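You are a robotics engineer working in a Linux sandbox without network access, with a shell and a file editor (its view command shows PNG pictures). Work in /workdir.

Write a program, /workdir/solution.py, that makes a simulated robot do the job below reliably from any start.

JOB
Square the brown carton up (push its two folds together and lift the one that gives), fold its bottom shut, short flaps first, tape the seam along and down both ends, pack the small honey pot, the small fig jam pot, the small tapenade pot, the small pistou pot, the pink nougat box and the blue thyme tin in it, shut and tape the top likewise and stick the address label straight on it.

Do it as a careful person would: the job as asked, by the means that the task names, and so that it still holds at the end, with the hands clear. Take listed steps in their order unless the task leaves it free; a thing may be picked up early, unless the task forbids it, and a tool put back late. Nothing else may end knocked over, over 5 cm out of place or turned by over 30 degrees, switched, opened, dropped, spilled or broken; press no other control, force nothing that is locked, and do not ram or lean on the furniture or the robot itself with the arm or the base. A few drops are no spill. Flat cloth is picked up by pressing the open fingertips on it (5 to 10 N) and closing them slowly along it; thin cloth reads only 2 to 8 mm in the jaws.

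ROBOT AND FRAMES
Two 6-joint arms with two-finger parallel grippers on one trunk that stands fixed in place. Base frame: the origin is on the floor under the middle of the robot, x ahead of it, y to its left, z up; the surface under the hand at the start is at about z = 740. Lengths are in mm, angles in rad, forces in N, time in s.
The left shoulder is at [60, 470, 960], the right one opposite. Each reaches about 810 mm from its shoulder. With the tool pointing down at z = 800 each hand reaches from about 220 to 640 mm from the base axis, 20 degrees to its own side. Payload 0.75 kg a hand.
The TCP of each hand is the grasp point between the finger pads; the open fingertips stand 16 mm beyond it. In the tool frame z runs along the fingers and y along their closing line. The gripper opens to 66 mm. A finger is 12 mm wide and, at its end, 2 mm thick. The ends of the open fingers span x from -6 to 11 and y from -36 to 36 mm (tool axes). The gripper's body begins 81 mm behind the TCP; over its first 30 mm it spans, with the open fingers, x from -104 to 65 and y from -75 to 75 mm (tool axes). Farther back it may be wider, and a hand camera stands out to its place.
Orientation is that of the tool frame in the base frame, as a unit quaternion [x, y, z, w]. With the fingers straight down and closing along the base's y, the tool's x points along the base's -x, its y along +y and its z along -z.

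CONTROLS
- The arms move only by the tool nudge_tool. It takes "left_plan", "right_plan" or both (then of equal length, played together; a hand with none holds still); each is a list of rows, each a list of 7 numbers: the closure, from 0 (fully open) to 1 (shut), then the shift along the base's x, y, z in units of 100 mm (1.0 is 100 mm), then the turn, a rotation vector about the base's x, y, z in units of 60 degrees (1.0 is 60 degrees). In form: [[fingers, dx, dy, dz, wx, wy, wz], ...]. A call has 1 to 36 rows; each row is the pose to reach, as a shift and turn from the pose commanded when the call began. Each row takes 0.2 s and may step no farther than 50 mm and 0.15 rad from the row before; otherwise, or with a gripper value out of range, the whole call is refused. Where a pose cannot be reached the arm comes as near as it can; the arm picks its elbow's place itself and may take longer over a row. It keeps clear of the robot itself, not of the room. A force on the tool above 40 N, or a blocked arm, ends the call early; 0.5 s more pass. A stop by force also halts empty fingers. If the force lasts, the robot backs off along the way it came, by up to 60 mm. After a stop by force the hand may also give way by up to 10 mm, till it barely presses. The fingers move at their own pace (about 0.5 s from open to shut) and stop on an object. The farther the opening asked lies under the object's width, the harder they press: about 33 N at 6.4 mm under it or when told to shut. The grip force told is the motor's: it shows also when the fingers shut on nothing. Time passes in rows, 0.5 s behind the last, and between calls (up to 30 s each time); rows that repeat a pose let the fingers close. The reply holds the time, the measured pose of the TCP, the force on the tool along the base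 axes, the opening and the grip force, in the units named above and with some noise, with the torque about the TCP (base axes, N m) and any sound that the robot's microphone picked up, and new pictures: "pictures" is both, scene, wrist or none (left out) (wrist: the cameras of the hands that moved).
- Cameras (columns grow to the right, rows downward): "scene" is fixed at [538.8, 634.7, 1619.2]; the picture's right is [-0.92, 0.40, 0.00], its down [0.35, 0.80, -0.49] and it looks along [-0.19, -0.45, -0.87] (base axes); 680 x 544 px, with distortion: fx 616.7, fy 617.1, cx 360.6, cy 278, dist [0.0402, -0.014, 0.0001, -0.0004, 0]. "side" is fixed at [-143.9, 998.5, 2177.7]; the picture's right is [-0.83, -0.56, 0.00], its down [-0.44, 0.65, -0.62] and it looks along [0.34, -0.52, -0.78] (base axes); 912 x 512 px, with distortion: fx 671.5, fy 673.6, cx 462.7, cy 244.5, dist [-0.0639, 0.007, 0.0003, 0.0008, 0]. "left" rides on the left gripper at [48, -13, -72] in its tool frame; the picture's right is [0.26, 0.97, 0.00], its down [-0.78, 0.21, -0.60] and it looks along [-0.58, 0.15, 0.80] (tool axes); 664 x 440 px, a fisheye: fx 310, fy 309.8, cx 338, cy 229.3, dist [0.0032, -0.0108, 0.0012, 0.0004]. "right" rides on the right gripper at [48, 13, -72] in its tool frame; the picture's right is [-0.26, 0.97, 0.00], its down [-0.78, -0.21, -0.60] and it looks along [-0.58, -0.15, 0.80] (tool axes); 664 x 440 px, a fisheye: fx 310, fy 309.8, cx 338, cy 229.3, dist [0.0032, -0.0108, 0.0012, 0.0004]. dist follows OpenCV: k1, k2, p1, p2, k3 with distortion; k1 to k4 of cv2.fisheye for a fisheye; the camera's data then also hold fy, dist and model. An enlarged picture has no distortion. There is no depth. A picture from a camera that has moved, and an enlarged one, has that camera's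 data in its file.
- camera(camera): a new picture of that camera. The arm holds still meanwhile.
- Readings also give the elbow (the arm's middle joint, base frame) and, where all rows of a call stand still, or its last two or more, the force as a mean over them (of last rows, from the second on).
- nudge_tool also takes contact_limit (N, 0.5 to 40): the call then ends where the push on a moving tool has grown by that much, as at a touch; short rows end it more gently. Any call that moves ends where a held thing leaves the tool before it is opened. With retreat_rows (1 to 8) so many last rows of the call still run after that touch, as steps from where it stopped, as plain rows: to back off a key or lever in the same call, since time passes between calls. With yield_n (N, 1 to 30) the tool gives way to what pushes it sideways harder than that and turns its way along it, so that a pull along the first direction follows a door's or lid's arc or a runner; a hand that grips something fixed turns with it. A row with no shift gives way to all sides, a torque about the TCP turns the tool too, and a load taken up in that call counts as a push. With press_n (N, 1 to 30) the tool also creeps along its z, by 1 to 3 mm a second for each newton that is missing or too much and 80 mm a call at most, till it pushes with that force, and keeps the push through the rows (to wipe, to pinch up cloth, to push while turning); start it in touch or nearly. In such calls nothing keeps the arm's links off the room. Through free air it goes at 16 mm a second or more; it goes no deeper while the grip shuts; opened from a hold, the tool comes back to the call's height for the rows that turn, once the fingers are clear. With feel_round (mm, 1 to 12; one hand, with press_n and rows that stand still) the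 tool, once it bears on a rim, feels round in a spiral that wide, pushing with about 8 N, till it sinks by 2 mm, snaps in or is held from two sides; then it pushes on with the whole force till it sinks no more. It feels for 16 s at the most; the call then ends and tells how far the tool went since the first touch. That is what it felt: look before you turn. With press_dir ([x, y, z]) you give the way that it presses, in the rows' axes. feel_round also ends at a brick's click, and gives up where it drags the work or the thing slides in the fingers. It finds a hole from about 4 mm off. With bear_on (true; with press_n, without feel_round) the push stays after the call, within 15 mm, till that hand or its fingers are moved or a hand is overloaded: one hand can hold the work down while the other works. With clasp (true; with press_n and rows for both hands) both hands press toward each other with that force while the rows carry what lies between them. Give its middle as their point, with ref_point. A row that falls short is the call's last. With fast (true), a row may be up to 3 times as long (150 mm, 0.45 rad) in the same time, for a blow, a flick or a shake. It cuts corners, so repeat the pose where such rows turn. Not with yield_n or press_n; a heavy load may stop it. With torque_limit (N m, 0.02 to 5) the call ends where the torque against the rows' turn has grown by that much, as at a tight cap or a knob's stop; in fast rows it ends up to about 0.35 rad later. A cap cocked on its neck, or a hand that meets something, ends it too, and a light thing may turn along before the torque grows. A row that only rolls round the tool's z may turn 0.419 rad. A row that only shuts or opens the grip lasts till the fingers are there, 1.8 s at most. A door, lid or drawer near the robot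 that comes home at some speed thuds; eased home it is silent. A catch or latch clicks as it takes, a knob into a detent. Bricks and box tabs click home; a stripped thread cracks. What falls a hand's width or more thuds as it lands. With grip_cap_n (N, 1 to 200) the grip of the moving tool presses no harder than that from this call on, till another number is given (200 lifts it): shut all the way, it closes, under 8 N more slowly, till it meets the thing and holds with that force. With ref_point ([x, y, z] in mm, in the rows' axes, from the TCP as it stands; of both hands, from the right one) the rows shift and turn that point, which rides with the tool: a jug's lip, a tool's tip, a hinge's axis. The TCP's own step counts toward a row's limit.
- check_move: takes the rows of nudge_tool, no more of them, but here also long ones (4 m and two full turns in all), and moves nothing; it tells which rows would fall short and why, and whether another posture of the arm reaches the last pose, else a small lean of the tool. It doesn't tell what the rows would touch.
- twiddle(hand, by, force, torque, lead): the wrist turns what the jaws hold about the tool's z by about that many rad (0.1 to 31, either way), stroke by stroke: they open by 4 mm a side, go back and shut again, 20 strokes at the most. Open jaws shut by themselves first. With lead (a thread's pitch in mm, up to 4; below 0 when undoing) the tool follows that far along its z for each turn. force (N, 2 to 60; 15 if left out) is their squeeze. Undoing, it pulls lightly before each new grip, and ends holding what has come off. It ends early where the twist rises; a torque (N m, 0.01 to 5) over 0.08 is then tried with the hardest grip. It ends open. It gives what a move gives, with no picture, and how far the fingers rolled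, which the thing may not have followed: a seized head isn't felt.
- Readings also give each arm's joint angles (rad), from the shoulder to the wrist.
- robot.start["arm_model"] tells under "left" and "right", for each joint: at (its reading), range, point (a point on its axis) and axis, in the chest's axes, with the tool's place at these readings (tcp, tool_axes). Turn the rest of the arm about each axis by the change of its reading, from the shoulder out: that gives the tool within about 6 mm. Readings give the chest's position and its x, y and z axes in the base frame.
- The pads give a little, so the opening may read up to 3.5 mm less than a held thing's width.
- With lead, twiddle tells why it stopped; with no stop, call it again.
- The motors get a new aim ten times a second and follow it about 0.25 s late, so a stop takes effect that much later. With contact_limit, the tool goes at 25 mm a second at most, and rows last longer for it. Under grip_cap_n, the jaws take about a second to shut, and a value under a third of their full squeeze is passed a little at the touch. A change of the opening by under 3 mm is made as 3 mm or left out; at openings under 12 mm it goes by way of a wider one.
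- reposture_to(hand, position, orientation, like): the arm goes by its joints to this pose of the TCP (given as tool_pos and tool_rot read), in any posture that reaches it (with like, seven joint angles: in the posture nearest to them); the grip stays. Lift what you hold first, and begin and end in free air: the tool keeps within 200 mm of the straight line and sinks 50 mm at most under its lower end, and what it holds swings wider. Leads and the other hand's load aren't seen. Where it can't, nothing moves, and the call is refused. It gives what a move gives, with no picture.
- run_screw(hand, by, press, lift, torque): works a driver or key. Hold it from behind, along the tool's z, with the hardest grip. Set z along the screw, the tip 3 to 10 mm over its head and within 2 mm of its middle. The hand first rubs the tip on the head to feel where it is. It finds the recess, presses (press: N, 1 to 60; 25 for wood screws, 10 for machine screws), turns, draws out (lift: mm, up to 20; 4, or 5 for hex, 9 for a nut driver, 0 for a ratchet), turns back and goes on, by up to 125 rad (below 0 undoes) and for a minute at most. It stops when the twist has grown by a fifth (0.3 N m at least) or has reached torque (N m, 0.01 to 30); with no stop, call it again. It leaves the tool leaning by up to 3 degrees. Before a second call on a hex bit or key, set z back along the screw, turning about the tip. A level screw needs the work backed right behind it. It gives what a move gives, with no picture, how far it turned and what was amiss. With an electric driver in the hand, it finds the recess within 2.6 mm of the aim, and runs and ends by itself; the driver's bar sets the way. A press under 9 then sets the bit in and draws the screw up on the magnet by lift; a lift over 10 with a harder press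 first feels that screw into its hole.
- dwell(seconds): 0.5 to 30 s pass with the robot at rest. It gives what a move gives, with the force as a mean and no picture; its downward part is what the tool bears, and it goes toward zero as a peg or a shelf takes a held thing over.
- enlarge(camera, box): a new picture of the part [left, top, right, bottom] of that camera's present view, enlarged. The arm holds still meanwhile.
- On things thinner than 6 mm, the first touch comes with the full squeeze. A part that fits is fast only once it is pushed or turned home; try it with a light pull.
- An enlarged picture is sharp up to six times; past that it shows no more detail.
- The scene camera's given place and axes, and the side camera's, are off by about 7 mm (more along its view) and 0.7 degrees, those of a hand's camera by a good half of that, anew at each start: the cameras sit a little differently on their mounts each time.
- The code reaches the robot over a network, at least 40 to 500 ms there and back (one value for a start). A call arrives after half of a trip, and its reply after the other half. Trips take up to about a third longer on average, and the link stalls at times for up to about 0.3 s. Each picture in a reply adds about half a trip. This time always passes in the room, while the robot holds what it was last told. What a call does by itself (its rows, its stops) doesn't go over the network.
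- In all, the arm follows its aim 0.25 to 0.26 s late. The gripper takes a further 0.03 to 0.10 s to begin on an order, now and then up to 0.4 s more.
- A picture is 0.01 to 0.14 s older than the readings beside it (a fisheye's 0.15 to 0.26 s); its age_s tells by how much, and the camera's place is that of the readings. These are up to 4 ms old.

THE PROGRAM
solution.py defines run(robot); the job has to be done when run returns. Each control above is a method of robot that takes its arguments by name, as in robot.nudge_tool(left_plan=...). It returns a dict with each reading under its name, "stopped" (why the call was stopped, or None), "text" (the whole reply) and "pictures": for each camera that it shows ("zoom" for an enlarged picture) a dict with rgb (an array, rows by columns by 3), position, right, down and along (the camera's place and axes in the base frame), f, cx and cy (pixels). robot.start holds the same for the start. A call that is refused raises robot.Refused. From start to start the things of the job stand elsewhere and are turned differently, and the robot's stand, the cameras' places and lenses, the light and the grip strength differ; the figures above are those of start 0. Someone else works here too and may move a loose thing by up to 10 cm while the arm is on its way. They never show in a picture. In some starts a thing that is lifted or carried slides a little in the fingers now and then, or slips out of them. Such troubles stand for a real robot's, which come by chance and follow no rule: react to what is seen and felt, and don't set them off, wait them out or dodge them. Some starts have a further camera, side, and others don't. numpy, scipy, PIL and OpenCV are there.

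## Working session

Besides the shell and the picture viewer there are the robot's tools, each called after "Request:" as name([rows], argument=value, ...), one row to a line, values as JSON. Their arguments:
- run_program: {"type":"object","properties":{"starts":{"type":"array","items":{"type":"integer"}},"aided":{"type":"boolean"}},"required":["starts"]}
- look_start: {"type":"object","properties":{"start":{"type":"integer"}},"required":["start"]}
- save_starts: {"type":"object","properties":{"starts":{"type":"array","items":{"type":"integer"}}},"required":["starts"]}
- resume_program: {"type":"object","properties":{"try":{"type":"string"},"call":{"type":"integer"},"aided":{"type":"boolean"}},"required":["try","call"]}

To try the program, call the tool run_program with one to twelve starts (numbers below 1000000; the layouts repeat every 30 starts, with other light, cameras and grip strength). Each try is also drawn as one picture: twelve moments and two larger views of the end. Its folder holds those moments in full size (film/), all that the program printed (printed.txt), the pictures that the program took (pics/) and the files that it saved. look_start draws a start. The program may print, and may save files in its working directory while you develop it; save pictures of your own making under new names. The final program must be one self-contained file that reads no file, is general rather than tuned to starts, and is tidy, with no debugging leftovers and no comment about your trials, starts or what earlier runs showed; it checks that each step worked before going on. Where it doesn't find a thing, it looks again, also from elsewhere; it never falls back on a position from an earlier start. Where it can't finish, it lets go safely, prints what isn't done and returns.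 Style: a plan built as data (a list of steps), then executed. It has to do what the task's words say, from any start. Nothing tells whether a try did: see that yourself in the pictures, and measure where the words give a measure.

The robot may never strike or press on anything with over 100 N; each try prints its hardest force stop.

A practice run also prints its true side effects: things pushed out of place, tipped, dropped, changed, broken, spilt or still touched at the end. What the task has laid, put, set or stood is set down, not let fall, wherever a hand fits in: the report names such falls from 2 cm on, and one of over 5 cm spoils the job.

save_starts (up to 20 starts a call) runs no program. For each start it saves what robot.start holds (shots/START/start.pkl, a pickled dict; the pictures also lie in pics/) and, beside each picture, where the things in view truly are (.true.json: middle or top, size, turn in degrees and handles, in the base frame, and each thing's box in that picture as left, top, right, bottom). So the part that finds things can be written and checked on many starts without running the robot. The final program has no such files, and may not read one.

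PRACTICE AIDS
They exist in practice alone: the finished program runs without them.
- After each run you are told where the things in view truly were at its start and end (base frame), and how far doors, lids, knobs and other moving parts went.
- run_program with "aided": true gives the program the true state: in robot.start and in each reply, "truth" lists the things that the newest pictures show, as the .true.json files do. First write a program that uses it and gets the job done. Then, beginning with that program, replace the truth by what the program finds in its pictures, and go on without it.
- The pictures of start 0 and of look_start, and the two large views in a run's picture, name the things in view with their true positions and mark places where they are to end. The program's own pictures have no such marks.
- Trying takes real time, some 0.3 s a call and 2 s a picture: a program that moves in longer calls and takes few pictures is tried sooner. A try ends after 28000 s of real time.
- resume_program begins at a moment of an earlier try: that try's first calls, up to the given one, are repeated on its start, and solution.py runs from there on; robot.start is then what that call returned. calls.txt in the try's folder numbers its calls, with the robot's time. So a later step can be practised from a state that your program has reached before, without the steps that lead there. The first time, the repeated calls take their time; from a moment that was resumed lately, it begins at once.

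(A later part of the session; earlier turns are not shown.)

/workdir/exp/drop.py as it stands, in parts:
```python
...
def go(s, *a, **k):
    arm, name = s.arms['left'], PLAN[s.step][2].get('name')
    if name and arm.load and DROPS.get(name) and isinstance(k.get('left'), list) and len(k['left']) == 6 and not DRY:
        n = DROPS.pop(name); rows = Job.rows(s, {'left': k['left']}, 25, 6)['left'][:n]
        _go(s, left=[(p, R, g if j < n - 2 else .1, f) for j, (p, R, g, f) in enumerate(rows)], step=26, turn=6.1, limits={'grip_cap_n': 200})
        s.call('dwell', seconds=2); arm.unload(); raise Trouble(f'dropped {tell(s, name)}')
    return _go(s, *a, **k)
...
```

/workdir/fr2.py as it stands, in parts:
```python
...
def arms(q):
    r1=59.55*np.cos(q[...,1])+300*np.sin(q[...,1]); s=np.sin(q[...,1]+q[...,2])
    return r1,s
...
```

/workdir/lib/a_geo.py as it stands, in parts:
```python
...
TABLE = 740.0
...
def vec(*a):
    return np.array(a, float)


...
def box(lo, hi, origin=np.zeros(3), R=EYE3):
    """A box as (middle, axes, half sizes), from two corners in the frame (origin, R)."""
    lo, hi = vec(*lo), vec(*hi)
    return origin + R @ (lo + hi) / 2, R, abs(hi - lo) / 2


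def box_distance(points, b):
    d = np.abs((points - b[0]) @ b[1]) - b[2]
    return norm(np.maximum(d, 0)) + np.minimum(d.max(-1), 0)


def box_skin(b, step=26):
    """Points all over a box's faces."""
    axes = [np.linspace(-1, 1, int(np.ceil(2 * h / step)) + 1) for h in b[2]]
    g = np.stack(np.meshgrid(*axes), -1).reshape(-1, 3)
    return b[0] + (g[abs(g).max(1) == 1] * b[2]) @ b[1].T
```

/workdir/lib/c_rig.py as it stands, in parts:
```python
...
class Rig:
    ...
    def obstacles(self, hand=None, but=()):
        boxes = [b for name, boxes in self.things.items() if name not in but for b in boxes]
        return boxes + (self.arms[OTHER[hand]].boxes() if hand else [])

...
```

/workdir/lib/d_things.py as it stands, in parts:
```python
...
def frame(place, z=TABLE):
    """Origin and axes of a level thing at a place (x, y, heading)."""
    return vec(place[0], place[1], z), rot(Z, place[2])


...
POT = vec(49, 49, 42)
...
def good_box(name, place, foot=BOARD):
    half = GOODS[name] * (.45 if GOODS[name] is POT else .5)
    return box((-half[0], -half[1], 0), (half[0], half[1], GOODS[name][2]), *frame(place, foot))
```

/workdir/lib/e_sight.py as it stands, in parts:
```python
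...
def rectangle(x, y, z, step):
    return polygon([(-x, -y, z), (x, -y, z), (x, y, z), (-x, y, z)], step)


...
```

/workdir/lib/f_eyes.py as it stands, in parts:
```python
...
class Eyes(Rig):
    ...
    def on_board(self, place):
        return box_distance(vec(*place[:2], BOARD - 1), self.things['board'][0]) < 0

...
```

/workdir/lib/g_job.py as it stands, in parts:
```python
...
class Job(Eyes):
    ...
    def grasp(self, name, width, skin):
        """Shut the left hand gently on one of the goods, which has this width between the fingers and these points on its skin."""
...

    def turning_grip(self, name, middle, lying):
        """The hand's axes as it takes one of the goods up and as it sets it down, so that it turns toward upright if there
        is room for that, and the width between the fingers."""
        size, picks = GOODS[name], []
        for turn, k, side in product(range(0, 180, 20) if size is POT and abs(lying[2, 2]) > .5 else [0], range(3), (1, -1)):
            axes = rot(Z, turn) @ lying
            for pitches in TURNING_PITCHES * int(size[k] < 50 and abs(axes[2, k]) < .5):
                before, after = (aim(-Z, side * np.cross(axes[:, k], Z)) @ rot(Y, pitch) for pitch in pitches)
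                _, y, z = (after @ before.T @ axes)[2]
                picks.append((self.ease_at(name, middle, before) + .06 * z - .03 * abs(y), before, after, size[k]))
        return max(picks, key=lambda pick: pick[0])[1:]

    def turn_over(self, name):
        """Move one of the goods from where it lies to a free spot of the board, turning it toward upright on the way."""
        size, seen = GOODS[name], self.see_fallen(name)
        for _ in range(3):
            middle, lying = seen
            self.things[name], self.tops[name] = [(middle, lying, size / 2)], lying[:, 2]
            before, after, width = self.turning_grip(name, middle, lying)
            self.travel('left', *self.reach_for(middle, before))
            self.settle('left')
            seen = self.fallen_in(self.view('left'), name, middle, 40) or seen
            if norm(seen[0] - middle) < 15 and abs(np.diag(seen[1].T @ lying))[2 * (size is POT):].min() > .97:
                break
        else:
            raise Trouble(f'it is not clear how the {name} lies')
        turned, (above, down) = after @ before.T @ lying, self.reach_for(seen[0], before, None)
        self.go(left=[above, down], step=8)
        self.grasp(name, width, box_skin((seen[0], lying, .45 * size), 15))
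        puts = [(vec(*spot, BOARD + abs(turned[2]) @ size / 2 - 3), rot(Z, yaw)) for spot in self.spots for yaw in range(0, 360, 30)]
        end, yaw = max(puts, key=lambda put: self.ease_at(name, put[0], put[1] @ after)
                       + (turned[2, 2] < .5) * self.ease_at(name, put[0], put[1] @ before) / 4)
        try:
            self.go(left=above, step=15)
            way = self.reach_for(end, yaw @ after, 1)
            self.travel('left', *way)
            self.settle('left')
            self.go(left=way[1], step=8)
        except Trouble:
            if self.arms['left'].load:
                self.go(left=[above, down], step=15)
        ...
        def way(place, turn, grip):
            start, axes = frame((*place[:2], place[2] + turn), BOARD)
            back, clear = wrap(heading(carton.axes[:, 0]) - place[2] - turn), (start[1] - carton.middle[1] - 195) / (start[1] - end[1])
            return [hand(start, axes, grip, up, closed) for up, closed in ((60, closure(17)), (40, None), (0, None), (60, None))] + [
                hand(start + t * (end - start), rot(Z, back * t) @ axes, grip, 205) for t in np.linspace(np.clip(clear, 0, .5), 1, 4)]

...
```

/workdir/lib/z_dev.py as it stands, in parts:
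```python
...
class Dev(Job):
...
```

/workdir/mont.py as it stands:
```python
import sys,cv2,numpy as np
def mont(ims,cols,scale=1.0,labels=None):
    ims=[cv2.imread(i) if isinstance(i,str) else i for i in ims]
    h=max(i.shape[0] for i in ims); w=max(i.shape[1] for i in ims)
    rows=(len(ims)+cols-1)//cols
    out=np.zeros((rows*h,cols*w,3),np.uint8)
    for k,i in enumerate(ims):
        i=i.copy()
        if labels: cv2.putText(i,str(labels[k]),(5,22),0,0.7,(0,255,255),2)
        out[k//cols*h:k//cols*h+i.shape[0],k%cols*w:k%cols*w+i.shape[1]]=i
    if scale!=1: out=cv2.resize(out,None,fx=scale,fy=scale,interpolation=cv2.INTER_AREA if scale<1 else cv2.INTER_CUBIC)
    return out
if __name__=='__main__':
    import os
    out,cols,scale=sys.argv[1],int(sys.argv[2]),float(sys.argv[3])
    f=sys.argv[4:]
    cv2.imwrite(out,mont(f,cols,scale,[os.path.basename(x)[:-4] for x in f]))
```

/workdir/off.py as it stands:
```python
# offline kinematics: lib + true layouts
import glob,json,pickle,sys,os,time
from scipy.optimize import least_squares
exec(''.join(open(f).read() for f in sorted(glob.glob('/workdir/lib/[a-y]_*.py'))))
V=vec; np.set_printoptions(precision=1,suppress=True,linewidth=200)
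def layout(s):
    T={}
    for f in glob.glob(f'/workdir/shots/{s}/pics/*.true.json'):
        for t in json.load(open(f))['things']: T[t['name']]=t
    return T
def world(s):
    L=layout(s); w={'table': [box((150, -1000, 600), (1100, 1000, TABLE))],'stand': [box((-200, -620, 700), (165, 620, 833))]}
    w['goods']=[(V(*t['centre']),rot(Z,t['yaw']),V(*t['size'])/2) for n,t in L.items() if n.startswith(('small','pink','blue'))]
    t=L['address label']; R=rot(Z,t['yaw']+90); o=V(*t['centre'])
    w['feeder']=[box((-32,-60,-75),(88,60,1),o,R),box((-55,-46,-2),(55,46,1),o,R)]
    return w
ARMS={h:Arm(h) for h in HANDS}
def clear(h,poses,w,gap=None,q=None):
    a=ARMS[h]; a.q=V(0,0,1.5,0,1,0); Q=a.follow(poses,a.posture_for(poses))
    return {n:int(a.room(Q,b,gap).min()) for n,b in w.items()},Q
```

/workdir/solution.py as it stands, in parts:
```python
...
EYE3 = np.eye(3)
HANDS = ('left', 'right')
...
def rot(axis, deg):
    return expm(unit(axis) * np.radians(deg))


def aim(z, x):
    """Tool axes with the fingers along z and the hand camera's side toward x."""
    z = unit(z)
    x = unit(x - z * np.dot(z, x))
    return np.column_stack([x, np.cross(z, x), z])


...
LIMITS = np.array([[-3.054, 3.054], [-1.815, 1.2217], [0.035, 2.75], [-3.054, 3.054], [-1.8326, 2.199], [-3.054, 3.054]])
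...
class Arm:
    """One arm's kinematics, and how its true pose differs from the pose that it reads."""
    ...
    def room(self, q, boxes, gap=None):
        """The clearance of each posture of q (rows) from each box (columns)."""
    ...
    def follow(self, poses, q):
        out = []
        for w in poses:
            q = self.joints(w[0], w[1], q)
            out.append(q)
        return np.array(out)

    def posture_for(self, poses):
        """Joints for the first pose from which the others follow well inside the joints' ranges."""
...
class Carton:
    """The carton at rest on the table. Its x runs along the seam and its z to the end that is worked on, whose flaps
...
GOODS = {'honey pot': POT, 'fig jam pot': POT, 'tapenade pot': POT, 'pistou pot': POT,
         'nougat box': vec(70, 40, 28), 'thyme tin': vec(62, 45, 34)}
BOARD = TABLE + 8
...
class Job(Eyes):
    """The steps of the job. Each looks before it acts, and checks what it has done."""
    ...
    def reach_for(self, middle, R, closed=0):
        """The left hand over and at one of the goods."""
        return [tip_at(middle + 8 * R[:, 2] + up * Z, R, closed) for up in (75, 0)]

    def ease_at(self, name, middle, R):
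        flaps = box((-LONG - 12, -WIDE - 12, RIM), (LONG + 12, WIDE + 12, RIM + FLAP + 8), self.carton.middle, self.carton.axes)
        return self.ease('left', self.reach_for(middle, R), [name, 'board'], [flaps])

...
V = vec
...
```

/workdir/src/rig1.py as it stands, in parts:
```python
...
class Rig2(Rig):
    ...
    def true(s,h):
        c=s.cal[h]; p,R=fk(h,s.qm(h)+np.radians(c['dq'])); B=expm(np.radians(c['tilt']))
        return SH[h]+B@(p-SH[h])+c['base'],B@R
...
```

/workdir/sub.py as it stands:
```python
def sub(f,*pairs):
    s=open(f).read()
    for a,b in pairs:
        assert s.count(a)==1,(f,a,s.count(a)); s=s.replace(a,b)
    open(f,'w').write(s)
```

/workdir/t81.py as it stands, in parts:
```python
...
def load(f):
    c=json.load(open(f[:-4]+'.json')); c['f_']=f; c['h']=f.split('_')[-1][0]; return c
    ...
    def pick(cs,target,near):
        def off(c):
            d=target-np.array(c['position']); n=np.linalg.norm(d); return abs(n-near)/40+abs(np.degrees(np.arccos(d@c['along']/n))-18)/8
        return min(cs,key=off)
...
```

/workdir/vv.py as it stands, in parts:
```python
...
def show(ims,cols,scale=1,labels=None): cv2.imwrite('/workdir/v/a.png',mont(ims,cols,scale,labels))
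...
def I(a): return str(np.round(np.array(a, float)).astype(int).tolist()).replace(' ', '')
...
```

```bash
cd /workdir && export OMP_NUM_THREADS=1 && cp old/solution101.py solution.py && cat > t120.py <<'E'
from vv import *
def job(run,s,call):
    S=pickle.loads(pickle.load(open('runs/%03d_start%d/states.pkl'%(run,s),'rb'))[call]); j=Job.__new__(Job); arms=S.pop('arms'); j.__dict__.update(S); j.arms={h:Arm(h) for h in HANDS}
    for h in HANDS: j.arms[h].__dict__.update(arms[h])
    k=Carton((0,0),EYE3); k.__dict__.update(j.carton); j.carton=k; j.spots=[p[:2] for p in j.goods.values()]; j.tops=dict.fromkeys(GOODS,Z); j.packed=set(); return j
def why(j,name,middle,R):
    arm=j.arms['left']; poses=j.reach_for(middle,R)
    try: Q=arm.follow(poses,arm.posture_for(poses))
    except Trouble: return 'unreach'
    r={n:arm.room(Q,b,66).min() for n,b in j.things.items() if n!=name}; n=min([k for k in r if k not in('table','board')],key=r.get)
    return f"{j.ease_at(name,middle,R):.2f} lim{np.minimum(Q-LIMITS[:,0],LIMITS[:,1]-Q).min():.2f} q5 {abs(Q[:,4]).min():.2f} q3 {Q[:,2].min():.2f} {n[:5]}{r[n]:.0f} tab{r['table']:.0f}"
if __name__=='__main__':
    j=job(92,5029,284); name='honey pot'; m=V(*j.goods[name][:2],BOARD+24.5); print({n:I(p) for n,p in j.goods.items()})
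    for az in range(0,360,30):
        print(az,' | '.join(why(j,name,m,aim(-Z,rot(Z,az)@X)@rot(Y,p)) for p in(41,-49)))
E
python3 t120.py
```

```text
{'honey pot': '[503,313,0]', 'fig jam pot': '[415,325,0]', 'tapenade pot': '[515,394,0]', 'pistou pot': '[428,406,0]', 'thyme tin': '[438,487,82]', 'nougat box': '[526,475,82]'}
0 -0.03 lim0.61 q5 0.33 q3 2.13 fig j9 tab22 | unreach
30 -0.26 lim0.61 q5 0.68 q3 1.92 fig j-4 tab22 | -0.58 lim0.03 q5 1.90 q3 0.74 tapen-10 tab22
60 -2.16 lim0.46 q5 1.08 q3 1.58 carto-1 tab22 | -0.27 lim0.28 q5 1.46 q3 1.26 tapen-4 tab22
90 -1.90 lim0.27 q5 1.48 q3 1.18 carto-1 tab22 | -0.24 lim0.48 q5 1.05 q3 1.69 tapen-4 tab22
120 -0.30 lim0.06 q5 1.86 q3 0.73 carto10 tab22 | -0.32 lim0.62 q5 0.69 q3 2.03 fig j-7 tab22
150 unreach | -0.31 lim0.52 q5 0.29 q3 2.22 fig j-6 tab22
180 -0.66 lim-0.13 q5 2.13 q3 0.32 tapen4 tab22 | -0.38 lim0.56 q5 0.41 q3 2.18 fig j-9 tab22
210 -0.44 lim0.13 q5 1.74 q3 0.88 tapen-8 tab22 | -0.25 lim0.58 q5 0.78 q3 1.94 fig j-2 tab22
240 -0.16 lim0.34 q5 1.35 q3 1.31 tapen0 tab22 | -2.50 lim0.42 q5 1.17 q3 1.57 carto-1 tab22
270 -0.19 lim0.52 q5 0.95 q3 1.69 nouga-2 tab22 | -2.80 lim0.21 q5 1.60 q3 1.11 carto-2 tab22
300 -0.37 lim0.65 q5 0.56 q3 2.00 fig j-8 tab22 | -0.81 lim-0.08 q5 2.06 q3 0.51 carto4 tab22
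330 -0.24 lim0.33 q5 0.17 q3 2.16 tapen-1 tab22 | unreach
```

```bash
cd /workdir && export OMP_NUM_THREADS=1 && cat > t121.py <<'E'
from t120 import *
def lay(j,s):
    L=layout(s); j.goods={}
    for n in GOODS:
        t=[t for k,t in L.items() if k.endswith(n)]
        if not t: return False
        t=t[0]; j.goods[n]=V(*t['centre'][:2],t['yaw']+90*(t['size'][0]<t['size'][1])); j.things[n]=[good_box(n,j.goods[n])]
    j.spots=[p[:2] for p in j.goods.values()]; middle,size,turn=cv2.minAreaRect(np.float32(j.spots)); half=V(*size)/2+45
    j.things['board']=[box((*-half,0),(*half,8),*frame((*middle,turn)))]; return True
if __name__=='__main__':
  j=job(92,5029,284); name='honey pot'
  for s in range(int(sys.argv[1]),30,2):
    if not lay(j,s): continue
    t0=time.time(); R=[]
    for x in range(260,621,40):
        for y in range(260,541,40):
            m=V(x,y,TABLE+24)
            if box_distance(m-24*Z,j.things['board'][0])<28: continue
            e=[max(j.ease_at(name,m,aim(-Z,rot(Z,az)@X)@rot(Y,p)) for az in range(0,360,30)) for p in(41,-49)]
            R.append((sum(e),x,y))
    R.sort(reverse=True); print(s,I(j.things['board'][0][0][:2]),[(round(a,2),x,y) for a,x,y in R[:5]],'%.0fs'%(time.time()-t0))
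E
(python3 t121.py 0 > /tmp/a0.txt 2>&1 &); python3 t121.py 1 | sed 's/np.float64//g'; sleep 5; sed 's/np.float64//g' /tmp/a0.txt; python3 - <<'E'
import json,glob,numpy as np
P={}
for f in glob.glob('/workdir/shots/*/pics/*.true.json'):
    for t in json.load(open(f))['things']:
        if 'centre' in t and not any(k in t['name'] for k in('carton','pot','nougat','thyme')): P.setdefault(t['name'],[]).append(t['centre']+t['size'])
for n,p in P.items(): print(n,np.min(p,0),np.max(p,0))
E
```

```text
1 [470,397] [((0.0), 620, 540), ((0.0), 620, 500), ((0.0), 620, 460), ((0.0), 580, 540), ((0.0), 580, 500)] 2s
3 [349,409] [((0.0), 620, 540), ((0.0), 620, 500), ((0.0), 620, 460), ((0.0), 620, 420), ((0.0), 620, 380)] 2s
5 [450,424] [((0.0), 620, 540), ((0.0), 620, 500), ((0.0), 580, 540), ((0.0), 540, 540), ((0.0), 500, 540)] 2s
7 [419,361] [((0.0), 620, 540), ((0.0), 620, 500), ((0.0), 620, 460), ((0.0), 580, 540), ((0.0), 580, 500)] 2s
9 [343,353] [((0.0), 620, 540), ((0.0), 620, 500), ((0.0), 620, 460), ((0.0), 580, 540), ((0.0), 580, 500)] 2s
11 [496,451] [((0.0), 420, 260), ((0.0), 380, 540), ((0.0), 380, 260), ((0.0), 340, 540), ((0.0), 340, 500)] 3s
13 [369,402] [((0.0), 620, 540), ((0.0), 620, 500), ((0.0), 620, 460), ((0.0), 620, 420), ((0.0), 620, 380)] 2s
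15 [461,408] [((0.0), 500, 540), ((0.0), 460, 540), ((0.0), 420, 540), ((0.0), 380, 540), ((0.0), 340, 540)] 2s
17 [432,335] [((0.0), 620, 540), ((0.0), 620, 500), ((0.0), 620, 460), ((0.0), 580, 540), ((0.0), 580, 500)] 2s
19 [469,402] [((0.0), 340, 540), ((0.0), 340, 500), ((0.0), 340, 460), ((0.0), 300, 540), ((0.0), 300, 500)] 2s
21 [444,386] [((0.0), 620, 540), ((0.0), 620, 500), ((0.0), 620, 460), ((0.0), 580, 540), ((0.0), 580, 500)] 2s
23 [397,370] [((0.0), 620, 540), ((0.0), 620, 500), ((0.0), 620, 460), ((0.0), 620, 380), ((0.0), 580, 540)] 2s
25 [402,396] [((0.0), 620, 540), ((0.0), 620, 500), ((0.0), 580, 540), ((0.0), 580, 500), ((0.0), 580, 460)] 2s
27 [498,453] [((0.0), 500, 260), ((0.0), 460, 260), ((0.0), 420, 300), ((0.0), 420, 260), ((0.0), 380, 260)] 3s
29 [437,391] [((0.0), 620, 540), ((0.0), 620, 500), ((0.0), 620, 460), ((0.0), 580, 540), ((0.0), 580, 500)] 2s
0 [461,378] [((0.0), 620, 540), ((0.0), 620, 500), ((0.0), 620, 460), ((0.0), 580, 540), ((0.0), 540, 540)] 2s
2 [540,402] [((0.0), 460, 540), ((0.0), 420, 540), ((0.0), 420, 500), ((0.0), 420, 460), ((0.0), 380, 540)] 3s
4 [414,399] [((0.0), 620, 540), ((0.0), 620, 500), ((0.0), 620, 380), ((0.0), 580, 540), ((0.0), 540, 540)] 2s
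6 [452,425] [((0.0), 620, 540), ((0.0), 580, 540), ((0.0), 380, 540), ((0.0), 340, 540), ((0.0), 340, 500)] 2s
8 [473,442] [((0.0), 460, 260), ((0.0), 420, 260), ((0.0), 380, 260), ((0.0), 340, 300), ((0.0), 300, 540)] 2s
10 [373,396] [((0.0), 620, 540), ((0.0), 620, 500), ((0.0), 620, 460), ((0.0), 620, 380), ((0.0), 580, 540)] 2s
12 [396,427] [((0.0), 620, 540), ((0.0), 620, 500), ((0.0), 580, 540), ((0.0), 580, 500), ((0.0), 540, 540)] 2s
14 [471,353] [((0.0), 620, 540), ((0.0), 620, 500), ((0.0), 580, 540), ((0.0), 580, 500), ((0.0), 540, 540)] 2s
16 [398,380] [((0.0), 620, 540), ((0.0), 620, 500), ((0.0), 620, 460), ((0.0), 580, 540), ((0.0), 580, 460)] 2s
18 [438,373] [((0.0), 620, 540), ((0.0), 620, 500), ((0.0), 580, 540), ((0.0), 540, 540), ((0.0), 460, 540)] 2s
20 [463,330] [((0.0), 620, 540), ((0.0), 620, 500), ((0.0), 620, 460), ((0.0), 580, 540), ((0.0), 580, 500)] 3s
22 [457,415] [((0.0), 620, 540), ((0.0), 620, 500), ((0.0), 620, 460), ((0.0), 580, 540), ((0.0), 540, 540)] 2s
24 [384,358] [((0.0), 620, 540), ((0.0), 620, 500), ((0.0), 620, 460), ((0.0), 580, 540), ((0.0), 580, 500)] 2s
26 [490,404] [((0.0), 620, 540), ((0.0), 580, 540), ((0.0), 420, 540), ((0.0), 380, 540), ((0.0), 380, 500)] 2s
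28 [418,382] [((0.0), 620, 540), ((0.0), 620, 500), ((0.0), 620, 460), ((0.0), 580, 540), ((0.0), 540, 540)] 2s
address label [ 431. -315.  815.   92.  110.    0.] [ 573. -251.  815.   92.  110.    0.]
preserves board [349. 330. 744. 180. 250.   8.] [540. 427. 744. 180. 250.   8.]
```

```bash
cd /workdir && export OMP_NUM_THREADS=1 && cat > t122.py <<'E'
from vv import *
ims=[];L=[]
for s in (0,2,3,8,9,11,17,19,20,26,27,29):
    S=pickle.load(open(f'shots/{s}/start.pkl','rb')); p=S['pictures']['scene']
    x,y=np.meshgrid(np.arange(150,800,2.),np.arange(750,150,-2.)); d=(np.stack([x,y,0*x+740],-1)-p['position'])@np.array([p['right'],p['down'],p['along']]).T
    uv=cv2.projectPoints(d.reshape(-1,3),np.zeros(3),np.zeros(3),np.array([[p['f'],0,p['cx']],[0,p['fy'],p['cy']],[0,0,1.]]),np.array(p['dist']))[0].reshape(*x.shape,2)
    im=cv2.remap(p['rgb'][...,::-1].copy(),uv.astype(np.float32),None,cv2.INTER_LINEAR)
    cv2.rectangle(im,((280-150)//2,(750-520)//2),((580-150)//2,(750-260)//2),(0,0,255),1); ims.append(im); L.append(str(s))
show(ims,4,1,L)
E
python3 t122.py
```

```text
(no output)
```

View /workdir/v/a.png

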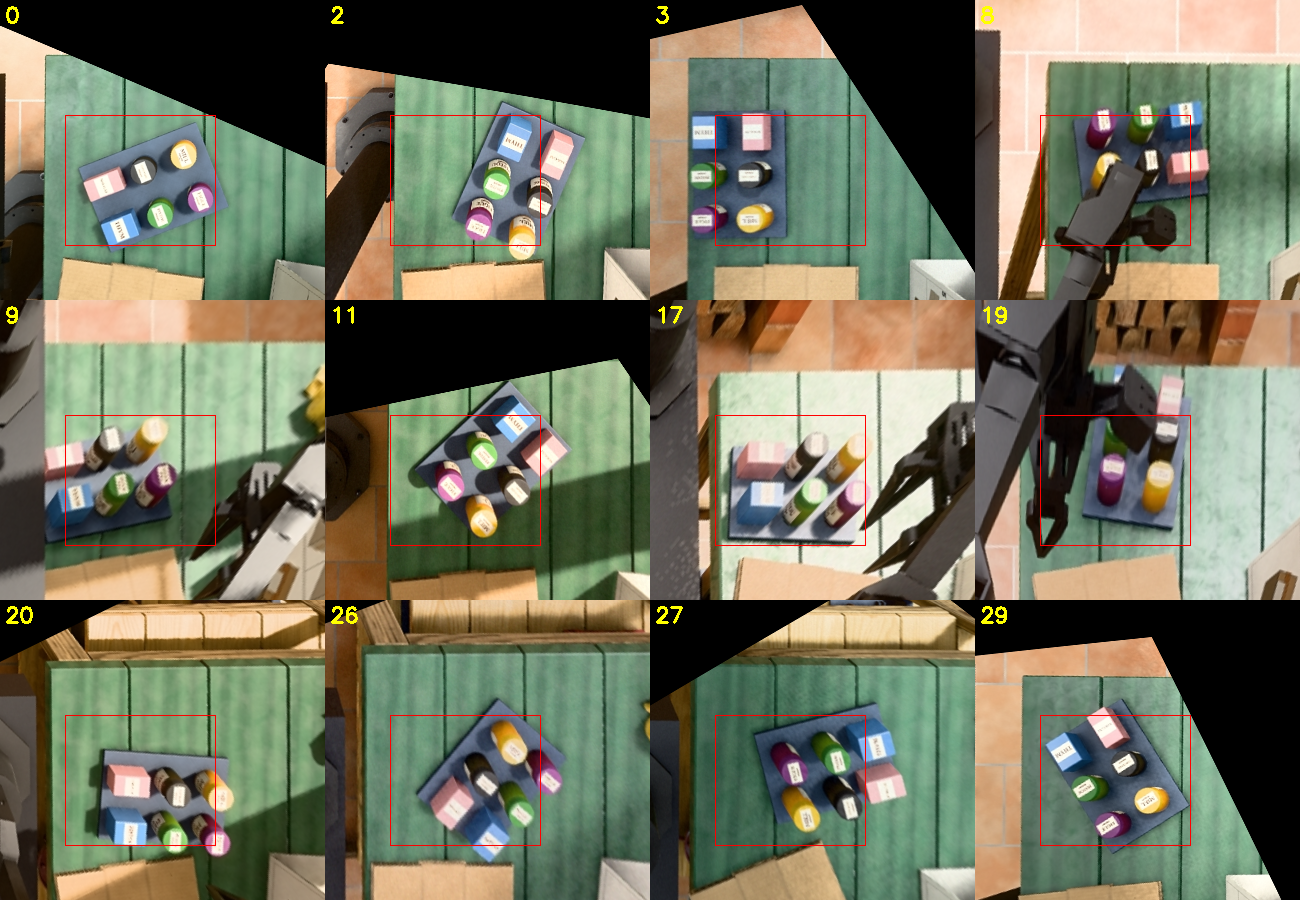

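```bash
cd /workdir && export OMP_NUM_THREADS=1 && cat > t123.py <<'E'
from vv import *
ims=[];L=[]
for s in (17,19,20,26,27,5):
    for c in('scene',):
        f=f'shots/{s}/pics/000_{c}.png'
        if os.path.exists(f): ims.append(cv2.resize(cv2.imread(f),(450,360))); L.append(f'{s}{c}')
show(ims,3,1,L)
E
python3 t123.py
```

```text
(no output)
```

View /workdir/v/a.png

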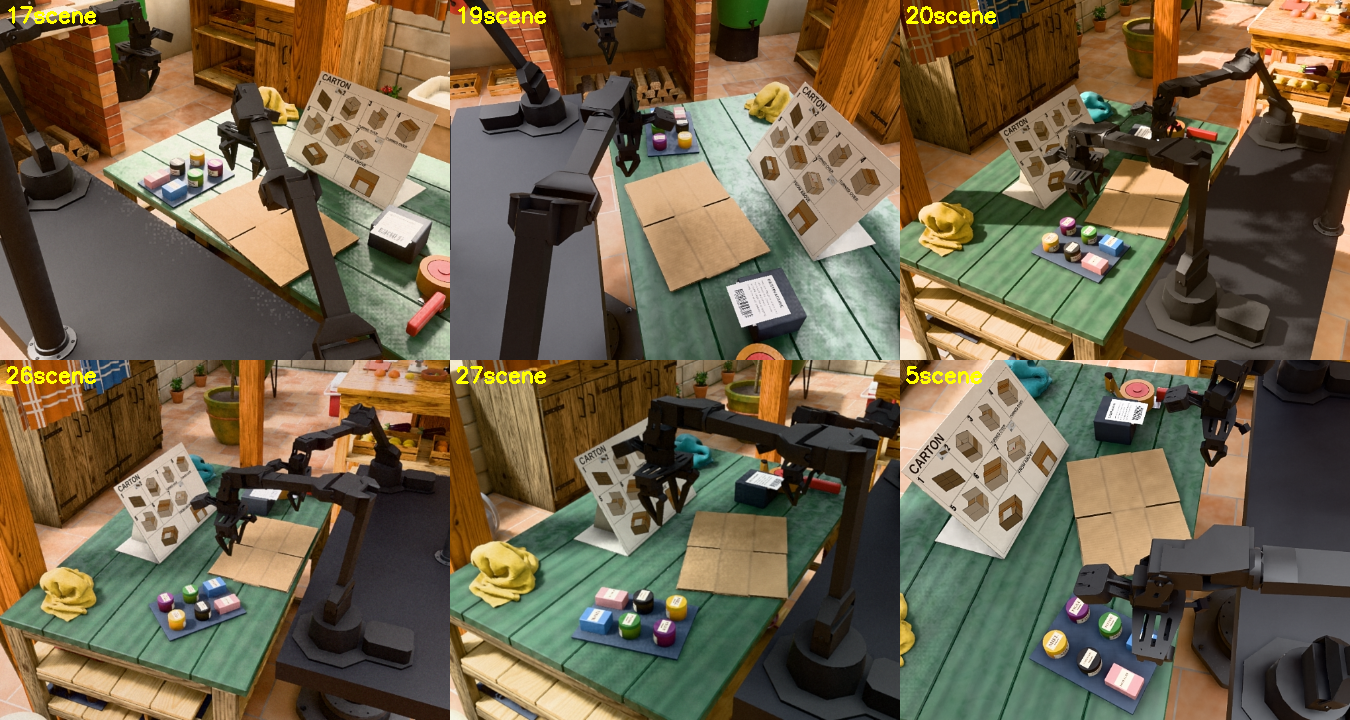

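```bash
cd /workdir && export OMP_NUM_THREADS=1 && python3 - <<'E'
from sub import sub
sub('lib/g_job.py',
("""        \"\"\"The hand's axes as it takes one of the goods up and as it sets it down, so that it turns toward upright if there
        is room for that, and the width between the fingers.\"\"\"""",
"""        \"\"\"The best grip to turn one of the goods toward upright, or just to move it if there is no room for that:
        its worth, the hand's axes as it takes it up and as it sets it down, and the width between the fingers.\"\"\""""),
("range(0, 180, 20) if size is POT and abs(lying","range(0, 90, 15) if size is POT and abs(lying"),
("""        return max(picks, key=lambda pick: pick[0])[1:]

    def turn_over(self, name):
        \"\"\"Move one of the goods from where it lies to a free spot of the board, turning it toward upright on the way.\"\"\"
""","""        return max(picks, key=lambda pick: pick[0])

    def resting_place(self, name, lying, R):
        \"\"\"Where a hand with these axes sets one of the goods down, and its turn about the vertical: on the board if it is upright
        and there is room, else on the clearest part of the table, so that it can be turned further.\"\"\"
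        def worth(end, yaw):
            return self.ease_at(name, end, yaw @ R) + (.08 if self.on_board(end) else self.turning_grip(name, end, yaw @ lying)[0] / 2)

        table = np.array([vec(x, y, TABLE) for x in range(350, 621, 30) for y in range(260, 521, 20)])
        spots = [table[np.min([box_distance(table, b) for b in self.obstacles(but=('table', name))], 0).argmax()]]
        spots += [vec(*spot, BOARD) for spot in self.spots if lying[2, 2] > .5]
        height = abs(lying[2]) @ GOODS[name] / 2 - 3
        return max(((spot + height * Z, rot(Z, yaw)) for spot in spots for yaw in range(0, 360, 30)), key=lambda put: worth(*put))

    def turn_over(self, name):
        \"\"\"Move one of the goods from where it lies to a better place, turning it toward upright on the way.\"\"\"
"""),
("            before, after, width = self.turning_grip(","            _, before, after, width = self.turning_grip("),
("""        self.go(left=[above, down], step=8)
        self.grasp(name, width, box_skin((seen[0], lying, .45 * size), 15))
        puts = [(vec(*spot, BOARD + abs(turned[2]) @ size / 2 - 3), rot(Z, yaw)) for spot in self.spots for yaw in range(0, 360, 30)]
        end, yaw = max(puts, key=lambda put: self.ease_at(name, put[0], put[1] @ after)
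                       + (turned[2, 2] < .5) * self.ease_at(name, put[0], put[1] @ before) / 4)
""","""        end, yaw = self.resting_place(name, turned, after)
        self.go(left=[above, down], step=8)
        self.grasp(name, width, box_skin((seen[0], lying, .45 * size), 15))
"""))
s=open('exp/drop.py').read(); k=s.index('def turning_grip')
open('exp/drop.py','w').write(s[:k]+'''def resting_place(s, name, lying, R):
    r = Job.resting_place(s, name, lying, R); print(f'grip{I(10 * s.arms["left"].goal[1][:, 2])}>{I(10 * (r[1] @ R)[:, 2])} e{s.ease_at(name, s.things[name][0][0], s.arms["left"].goal[1]):.2f}/{s.ease_at(name, r[0], r[1] @ R):.2f}', end=' '); return r
Dev.resting_place = resting_place
''')
E
cat > t124.py <<'E'
# plan-only: how many moves from a random fall till upright on the board
from t121 import *
j=job(92,5029,284); rng=np.random.default_rng(int(sys.argv[1]))
for s in range(int(sys.argv[1]),30,2):
    if not lay(j,s): continue
    k=rng.integers(6); name=list(GOODS)[k]; size=GOODS[name]
    for n in list(GOODS)[:k]: j.things.pop(n)
    while True:
        p=V(rng.uniform(330,520),rng.uniform(200,330),0); foot=BOARD if j.on_board(p) else TABLE
        att=[EYE3,rot(Y,90),rot(Y,180),rot(X,90)][rng.integers(3 if size is POT else 4)]; lying=rot(Z,rng.uniform(0,360))@att; m=p+(foot+abs(lying[2])@size/2)*Z
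        if min(box_distance(box_skin((m,lying,.45*size),10),b).min() for b in j.obstacles(but=('table','board',name)))>1: break
    print(s,name[:3],I(m),I(10*lying[:,2]),end=' '); t0=time.time()
    for n in range(6):
        _,b,a,w=j.turning_grip(name,m,lying); t=a@b.T@lying; end,yaw=j.resting_place(name,t,a)
        print(f'| {j.ease_at(name,m,b):.2f}/{j.ease_at(name,end,yaw@a):.2f} z{t[2,2]:.0f}{I(end[:2])}',end=' '); m,lying=end+3*Z,yaw@t
        if t[2,2]>.5 and j.on_board(m): break
    else: print('FAIL',end=' ')
    print('%.0fs'%(time.time()-t0))
E
(python3 t124.py 0 > /tmp/a0.txt 2>&1 &); python3 t124.py 1 ; sleep 25; cat /tmp/a0.txt
```

```text
1 tap [511,219,764] [9,-3,0] | -0.00/-0.00 z0[620,520] | -0.00/-0.00 z1[563,401] 5s
3 fig [410,308,769] [0,0,10] | -0.00/-0.00 z1[395,328] 4s
5 pis [335,298,764] [-10,-2,0] | -0.03/-0.00 z1[541,444] 6s
7 nou [480,239,775] [-10,3,0] | -0.00/-0.00 z0[620,520] | -0.00/-0.00 z1[499,408] 1s
9 thy [407,226,757] [0,0,10] | -0.00/-0.00 z1[414,413] 1s
11 hon [383,263,761] [0,0,-10] | -0.00/-0.00 z0[620,300] | -0.00/-0.00 z-0[620,300] | -0.00/-0.00 z-0[620,300] | -0.00/-0.00 z-0[620,300] | -0.00/-0.00 z-0[620,300] | -0.00/-0.00 z-0[620,300] FAIL 5s
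13 nou [468,270,760] [10,2,0] | -0.05/-0.04 z0[620,360] | -0.00/-0.00 z-0[620,360] | -0.00/-0.00 z1[346,492] 2s
15 nou [514,267,754] [0,0,10] | -0.00/-0.00 z1[389,350] 1s
17 tap [473,219,764] [4,-9,0] | -0.05/-0.00 z0[620,520] | -0.00/-0.00 z0[620,520] | -0.00/-0.00 z0[620,520] | -0.00/-0.00 z0[620,520] | -0.00/-0.00 z0[620,520] | -0.00/-0.00 z0[620,520] FAIL 4s
19 hon [480,225,761] [0,0,-10] | -0.01/-0.00 z-0[620,280] | -0.03/-0.00 z-0[620,280] | -0.00/-0.00 z-0[620,280] | -0.00/-0.00 z-0[620,280] | -0.00/-0.00 z-0[620,280] | -0.00/-0.00 z-0[620,280] FAIL 3s
21 tap [497,261,764] [10,0,0] | -0.00/-0.02 z0[620,520] | -0.00/-0.00 z1[534,410] 4s
23 fig [453,294,772] [-2,10,0] | -0.00/-0.00 z0[620,520] | -0.00/-0.02 z1[445,290] 5s
25 thy [371,283,770] [-2,-10,0] | -0.00/-0.02 z0[620,520] | -0.00/-0.00 z0[620,520] | -0.00/-0.00 z1[357,478] 1s
27 nou [359,263,775] [-9,5,0] | -0.00/-0.00 z0[560,260] | -0.00/-0.00 z0[560,260] | -0.00/-0.00 z0[560,260] | -0.00/-0.00 z0[560,260] | -0.00/-0.00 z0[560,260] | -0.00/-0.00 z0[560,260] FAIL 5s
29 thy [442,203,771] [9,-5,0] | -0.36/-0.00 z0[620,520] | -0.00/-0.00 z1[518,345] 1s
0 thy [381,205,757] [0,0,-10] | -1.73/-0.00 z-1[350,520] | -0.00/-0.00 z0[350,520] | -0.00/-0.00 z1[521,449] 2s
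2 fig [503,279,761] [0,0,-10] | -0.00/-0.00 z-0[350,520] | -0.00/-0.00 z-0[350,520] | -0.00/-0.00 z0[350,520] | -0.00/-0.00 z0[350,520] | -0.00/-0.00 z0[350,520] | -0.00/-0.00 z0[350,520] FAIL 4s
4 pis [508,306,764] [10,0,0] | -0.00/-0.00 z0[620,320] | -0.00/-0.00 z0[620,320] | -0.00/-0.00 z0[620,320] | -0.00/-0.00 z0[620,320] | -0.00/-0.00 z0[620,320] | -0.00/-0.00 z0[620,320] FAIL 4s
6 tap [336,295,761] [0,0,-10] | -0.01/-0.00 z-0[620,300] | -0.01/-0.00 z0[620,300] | -0.00/-0.00 z0[620,300] | -0.00/-0.00 z0[620,300] | -0.00/-0.00 z0[620,300] | -0.00/-0.00 z0[620,300] FAIL 3s
8 hon [433,239,761] [0,0,-10] | -0.00/-0.07 z-0[560,260] | -0.00/-0.00 z-0[560,260] | -0.00/-0.07 z0[560,260] | -0.00/-0.00 z0[560,260] | -0.00/-0.00 z0[560,260] | -0.00/-0.00 z0[560,260] FAIL 6s
10 tap [354,287,761] [0,0,10] | -0.00/-0.00 z1[317,321] 4s
12 fig [460,285,761] [0,0,-10] | -0.00/-0.00 z-1[620,320] | -0.00/-0.00 z0[620,320] | -0.00/-0.00 z0[620,320] | -0.00/-0.00 z0[620,320] | -0.00/-0.00 z0[620,320] | -0.00/-0.00 z0[620,320] FAIL 8s
14 nou [356,294,768] [9,4,0] | -0.02/-0.00 z-0[620,520] | -0.00/-0.00 z-0[620,520] | -0.00/-0.00 z0[620,520] | -0.00/-0.00 z0[620,520] | -0.00/-0.00 z1[389,308] 3s
16 pis [448,211,761] [0,0,-10] | -0.07/-0.00 z-0[620,340] | -0.00/-0.00 z-0[620,340] | -0.00/-0.00 z-0[620,340] | -0.00/-0.00 z-0[620,340] | -0.00/-0.00 z-0[620,340] | -0.00/-0.00 z-0[620,340] FAIL 5s
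18 tap [375,314,769] [0,0,-10] | -0.00/-0.00 z-0[620,520] | -0.00/-0.00 z-0[620,520] | -0.00/-0.00 z1[346,368] 5s
20 nou [458,226,760] [7,7,0] | -0.13/-0.00 z-0[620,520] | -0.00/-0.00 z1[548,367] 1s
22 thy [350,282,762] [4,9,0] | -0.00/-0.02 z0[620,520] | -0.00/-0.00 z-0[620,520] | -0.00/-0.00 z1[547,390] 1s
24 thy [511,265,757] [0,0,10] | -0.00/-0.00 z1[315,296] 1s
26 tap [425,269,764] [2,-10,0] | -0.11/-0.00 z0[350,520] | -0.00/-0.00 z1[511,495] 6s
28 hon [470,292,764] [9,-4,0] | -0.01/-0.07 z0[620,320] | -0.00/-0.03 z1[380,404] 5s
```

```bash
cd /workdir && export OMP_NUM_THREADS=1 && cat > t125.py <<'E'
from t121 import *
j=job(92,5029,284); lay(j,17); name='tapenade pot'
for m in (V(620,520,764),V(350,520,764),V(560,480,764)):
  print(m)
  for az in range(0,360,30):
    lying=rot(Z,az)@rot(Y,90); g=j.turning_grip(name,m,lying)
    print(az,round(g[0],3),I(10*(g[2]@g[1].T@lying)[2]),' | '.join(why(j,name,m,aim(-Z,rot(Z,az+180*(p>0))@X)@rot(Y,p)) for p in(41,-49)))
E
python3 t125.py | cut -c1-130
```

```text
[620. 520. 764.]
0 0.0 [-10,0,0] unreach | unreach
30 0.0 [-10,0,0] unreach | unreach
60 0.0 [-10,0,0] unreach | unreach
90 0.0 [-10,0,0] -0.22 lim-0.01 q5 1.55 q3 0.63 pisto51 tab13 | -0.35 lim-0.09 q5 1.65 q3 0.51 pisto61 tab14
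120 0.051 [0,0,10] -0.01 lim0.30 q5 0.99 q3 1.28 stand51 tab13 | -0.02 lim0.28 q5 1.04 q3 1.29 card59 tab14
150 0.06 [0,0,10] -0.00 lim0.47 q5 0.51 q3 1.64 carto40 tab13 | -0.00 lim0.45 q5 0.59 q3 1.68 carto41 tab14
180 0.0 [-10,0,0] -0.15 lim0.38 q5 0.09 q3 1.79 carto47 tab13 | -0.08 lim0.53 q5 0.13 q3 1.85 carto49 tab14
210 0.06 [0,0,10] -0.00 lim0.50 q5 0.38 q3 1.71 honey18 tab13 | -0.00 lim0.49 q5 0.43 q3 1.76 honey42 tab14
240 0.057 [0,0,10] -0.34 lim0.37 q5 0.83 q3 1.42 honey-7 tab13 | -0.00 lim0.35 q5 0.88 q3 1.44 honey32 tab14
270 0.0 [-10,0,0] -0.08 lim0.13 q5 1.34 q3 0.91 honey38 tab13 | -0.10 lim0.08 q5 1.41 q3 0.87 honey36 tab14
300 0.0 [-10,0,0] unreach | unreach
330 0.0 [-10,0,0] unreach | unreach
[350. 520. 764.]
0 0.06 [0,0,10] -0.00 lim0.52 q5 1.40 q3 1.75 carto43 tab13 | -0.13 lim0.04 q5 1.57 q3 1.67 carto45 tab14
30 0.06 [0,0,10] -0.00 lim0.53 q5 1.38 q3 1.77 carto61 tab13 | -0.12 lim0.05 q5 1.54 q3 1.69 nouga77 tab14
60 0.06 [0,0,10] -0.00 lim0.59 q5 1.25 q3 1.91 carto83 tab13 | -0.01 lim0.28 q5 1.40 q3 1.84 nouga90 tab14
90 0.06 [0,0,10] -0.00 lim0.62 q5 1.04 q3 2.12 carto84 tab13 | -0.00 lim0.50 q5 1.18 q3 2.08 fig j41 tab14
120 0.059 [0,0,10] -0.00 lim0.36 q5 0.80 q3 2.38 carto64 tab13 | -0.00 lim0.37 q5 0.95 q3 2.36 stand69 tab14
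150 0.0 [-10,0,0] -0.09 lim0.11 q5 0.64 q3 2.64 stand13 tab13 | -0.10 lim0.08 q5 0.79 q3 2.64 stand36 tab14
180 0.0 [-10,0,0] -0.35 lim-0.05 q5 0.31 q3 2.80 stand1 tab13 | -0.26 lim-0.11 q5 0.56 q3 2.83 shoul27 tab14
210 0.0 [-10,0,0] -0.17 lim-0.01 q5 0.42 q3 2.76 stand13 tab13 | -0.21 lim-0.06 q5 0.63 q3 2.78 nouga33 tab14
240 0.019 [0,0,10] -0.04 lim0.20 q5 0.69 q3 2.55 nouga16 tab13 | -0.07 lim0.18 q5 0.86 q3 2.55 nouga11 tab14
270 0.032 [0,0,10] -0.24 lim0.46 q5 0.89 q3 2.29 nouga-3 tab13 | -0.03 lim0.47 q5 1.02 q3 2.26 nouga9 tab14
300 0.06 [0,0,10] -0.01 lim0.64 q5 1.12 q3 2.04 nouga12 tab13 | -0.00 lim0.42 q5 1.26 q3 1.99 nouga30 tab14
330 0.052 [0,0,10] -0.01 lim0.56 q5 1.30 q3 1.85 honey12 tab13 | -0.03 lim0.21 q5 1.46 q3 1.78 nouga33 tab14
[560. 480. 764.]
0 0.0 [-10,0,0] unreach | unreach
30 0.0 [-10,0,0] unreach | unreach
60 0.0 [-10,0,0] -0.15 lim0.04 q5 1.74 q3 0.72 thyme57 tab13 | -0.33 lim-0.08 q5 1.90 q3 0.54 thyme46 tab14
90 0.049 [0,0,10] -0.01 lim0.30 q5 1.28 q3 1.26 card49 tab13 | -0.02 lim0.25 q5 1.37 q3 1.22 card60 tab14
120 0.06 [0,0,10] -0.00 lim0.48 q5 0.84 q3 1.67 carto41 tab13 | -0.00 lim0.45 q5 0.94 q3 1.67 carto46 tab14
150 0.06 [0,0,10] -0.00 lim0.61 q5 0.44 q3 1.95 honey41 tab13 | -0.00 lim0.58 q5 0.55 q3 1.99 honey41 tab14
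180 0.026 [0,0,10] -0.77 lim0.03 q5 0.01 q3 2.06 honey23 tab13 | -0.03 lim0.62 q5 0.22 q3 2.11 honey18 tab14
210 0.0 [-10,0,0] -0.10 lim0.61 q5 0.42 q3 1.96 honey3 tab13 | -0.10 lim0.58 q5 0.51 q3 2.00 honey4 tab14
240 0.0 [-10,0,0] -0.20 lim0.49 q5 0.82 q3 1.69 honey-2 tab13 | -0.32 lim0.46 q5 0.90 q3 1.70 honey-7 tab14
270 0.025 [0,0,10] -0.15 lim0.31 q5 1.25 q3 1.29 honey1 tab13 | -0.03 lim0.26 q5 1.34 q3 1.26 honey11 tab14
300 0.0 [-10,0,0] -0.24 lim0.06 q5 1.71 q3 0.77 honey2 tab13 | -0.36 lim-0.04 q5 1.86 q3 0.61 honey3 tab14
330 0.0 [-10,0,0] unreach | unreach
```

```bash
cd /workdir && export OMP_NUM_THREADS=1 && python3 - <<'E'
from sub import sub
sub('lib/g_job.py',
("""its worth, the hand's axes as it takes it up and as it sets it down, and the width between the fingers.\"\"\"""",
"""its worth, the hand's axes as it takes it up and as it sets it down, the width between the fingers, and the thing's new axes.\"\"\""""),
("""                _, y, z = (after @ before.T @ axes)[2]
                picks.append((self.ease_at(name, middle, before) + .06 * z - .03 * abs(y), before, after, size[k]))
""","""                turned = after @ before.T @ axes
                gain = .06 * turned[2, 2] - .03 * abs(turned[2, 1]) * (size is not POT) - abs(pitches[1]) / 10000
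                picks.append((self.ease_at(name, middle, before) + gain, before, after, size[k], turned))
"""),
("            _, before, after, width = self.turning_grip(","            _, before, after, width, turned = self.turning_grip("),
("""        turned, (above, down) = after @ before.T @ lying, self.reach_for(seen[0], before, None)
        end, yaw = self.resting_place(name, turned, after)
""","""        (above, down), (end, yaw) = self.reach_for(seen[0], before, None), self.resting_place(name, turned, after)
"""))
sub('t124.py',("_,b,a,w=j.turning_grip(name,m,lying); t=a@b.T@lying;","_,b,a,w,t=j.turning_grip(name,m,lying);"))
E
(python3 t124.py 0 > /tmp/a0.txt 2>&1 &); python3 t124.py 1 ; sleep 12; cat /tmp/a0.txt
```

```text
1 tap [511,219,764] [9,-3,0] | -0.00/-0.00 z0[620,520] | -0.00/-0.00 z1[563,401] 5s
3 fig [410,308,769] [0,0,10] | -0.00/-0.00 z1[395,328] 5s
5 pis [335,298,764] [-10,-2,0] | -0.03/-0.00 z1[541,444] 7s
7 nou [480,239,775] [-10,3,0] | -0.00/-0.00 z0[620,520] | -0.00/-0.00 z1[499,408] 1s
9 thy [407,226,757] [0,0,10] | -0.00/-0.00 z1[414,413] 1s
11 hon [383,263,761] [0,0,-10] | -0.00/-0.00 z0[620,300] | -0.00/-0.00 z0[620,300] | -0.00/-0.00 z0[620,300] | -0.00/-0.00 z0[620,300] | -0.00/-0.00 z0[620,300] | -0.00/-0.00 z0[620,300] FAIL 6s
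13 nou [468,270,760] [10,2,0] | -0.05/-0.04 z0[620,360] | -0.00/-0.00 z-0[620,360] | -0.00/-0.00 z1[346,492] 2s
15 nou [514,267,754] [0,0,10] | -0.00/-0.00 z1[389,350] 1s
17 tap [473,219,764] [4,-9,0] | -0.05/-0.00 z0[620,520] | -0.00/-0.00 z0[620,520] | -0.00/-0.00 z0[620,520] | -0.00/-0.00 z0[620,520] | -0.00/-0.00 z0[620,520] | -0.00/-0.00 z0[620,520] FAIL 5s
19 hon [480,225,761] [0,0,-10] | -0.01/-0.02 z-0[620,280] | -0.00/-0.00 z-0[620,280] | -0.00/-0.00 z-0[620,280] | -0.00/-0.00 z-0[620,280] | -0.00/-0.00 z-0[620,280] | -0.00/-0.00 z-0[620,280] FAIL 6s
21 tap [497,261,764] [10,0,0] | -0.00/-0.02 z0[620,520] | -0.00/-0.00 z1[534,410] 5s
23 fig [453,294,772] [-2,10,0] | -0.00/-0.02 z0[620,520] | -0.00/-0.02 z1[445,290] 5s
25 thy [371,283,770] [-2,-10,0] | -0.00/-0.02 z0[620,520] | -0.00/-0.00 z0[620,520] | -0.00/-0.00 z1[357,478] 1s
27 nou [359,263,775] [-9,5,0] | -0.00/-0.00 z0[560,260] | -0.00/-0.00 z1[430,389] 2s
29 thy [442,203,771] [9,-5,0] | -0.36/-0.00 z0[620,520] | -0.00/-0.00 z1[518,345] 1s
```

```bash
cd /workdir && export OMP_NUM_THREADS=1 && cat > t125.py <<'E'
from t121 import *
j=job(92,5029,284); lay(j,17); name='tapenade pot'
m=V(473,219,764); lying=rot(Z,-65)@rot(Y,90)
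for n in range(3):
    g=j.turning_grip(name,m,lying); print('pick',round(g[0],3),I(10*g[1][:,2]),I(10*g[1][:,1]),I(10*g[2][:,2]),'top',I(10*lying[:,2]),I(10*g[4][:,2]))
    end,yaw=j.resting_place(name,g[4],g[2])
    print([ (round(j.ease_at(name,end,rot(Z,a)@g[2]),2),round(j.turning_grip(name,end,rot(Z,a)@g[4])[0],2)) for a in range(0,360,30)])
    m,lying=end+3*Z,yaw@g[4]
E
python3 t125.py | sed 's/np.float64//g;s/[() ]//g' | cut -c1-200; cat /tmp/a0.txt | grep -c FAIL
```

```text
pick-0.17[1,-3,-9][-9,-4,0][1,-3,-9]top[4,-9,0][4,-9,0]
[-0.01,-0.0,-0.0,-0.0,-0.05,-0.0,-0.0,-0.0,-0.0,-0.0,-0.02,-0.0,-0.2,0.04,-99,0.06,-99,0.02,-99,0.05,-99,0.06,-0.08,0.0]
pick-0.002[3,1,-9][4,-9,0][3,1,-9]top[9,4,0][9,4,0]
[-0.0,-0.0,-0.0,-0.0,-0.02,-0.0,-0.2,0.04,-99,0.06,-99,0.02,-99,0.05,-99,0.06,-0.08,0.0,-0.01,-0.0,-0.0,-0.0,-0.05,-0.0]
pick-0.002[3,1,-9][4,-9,0][3,1,-9]top[9,4,0][9,4,0]
[-0.0,-0.0,-0.0,-0.0,-0.02,-0.0,-0.2,0.04,-99,0.06,-99,0.02,-99,0.05,-99,0.06,-0.08,0.0,-0.01,-0.0,-0.0,-0.0,-0.05,-0.0]
3
```

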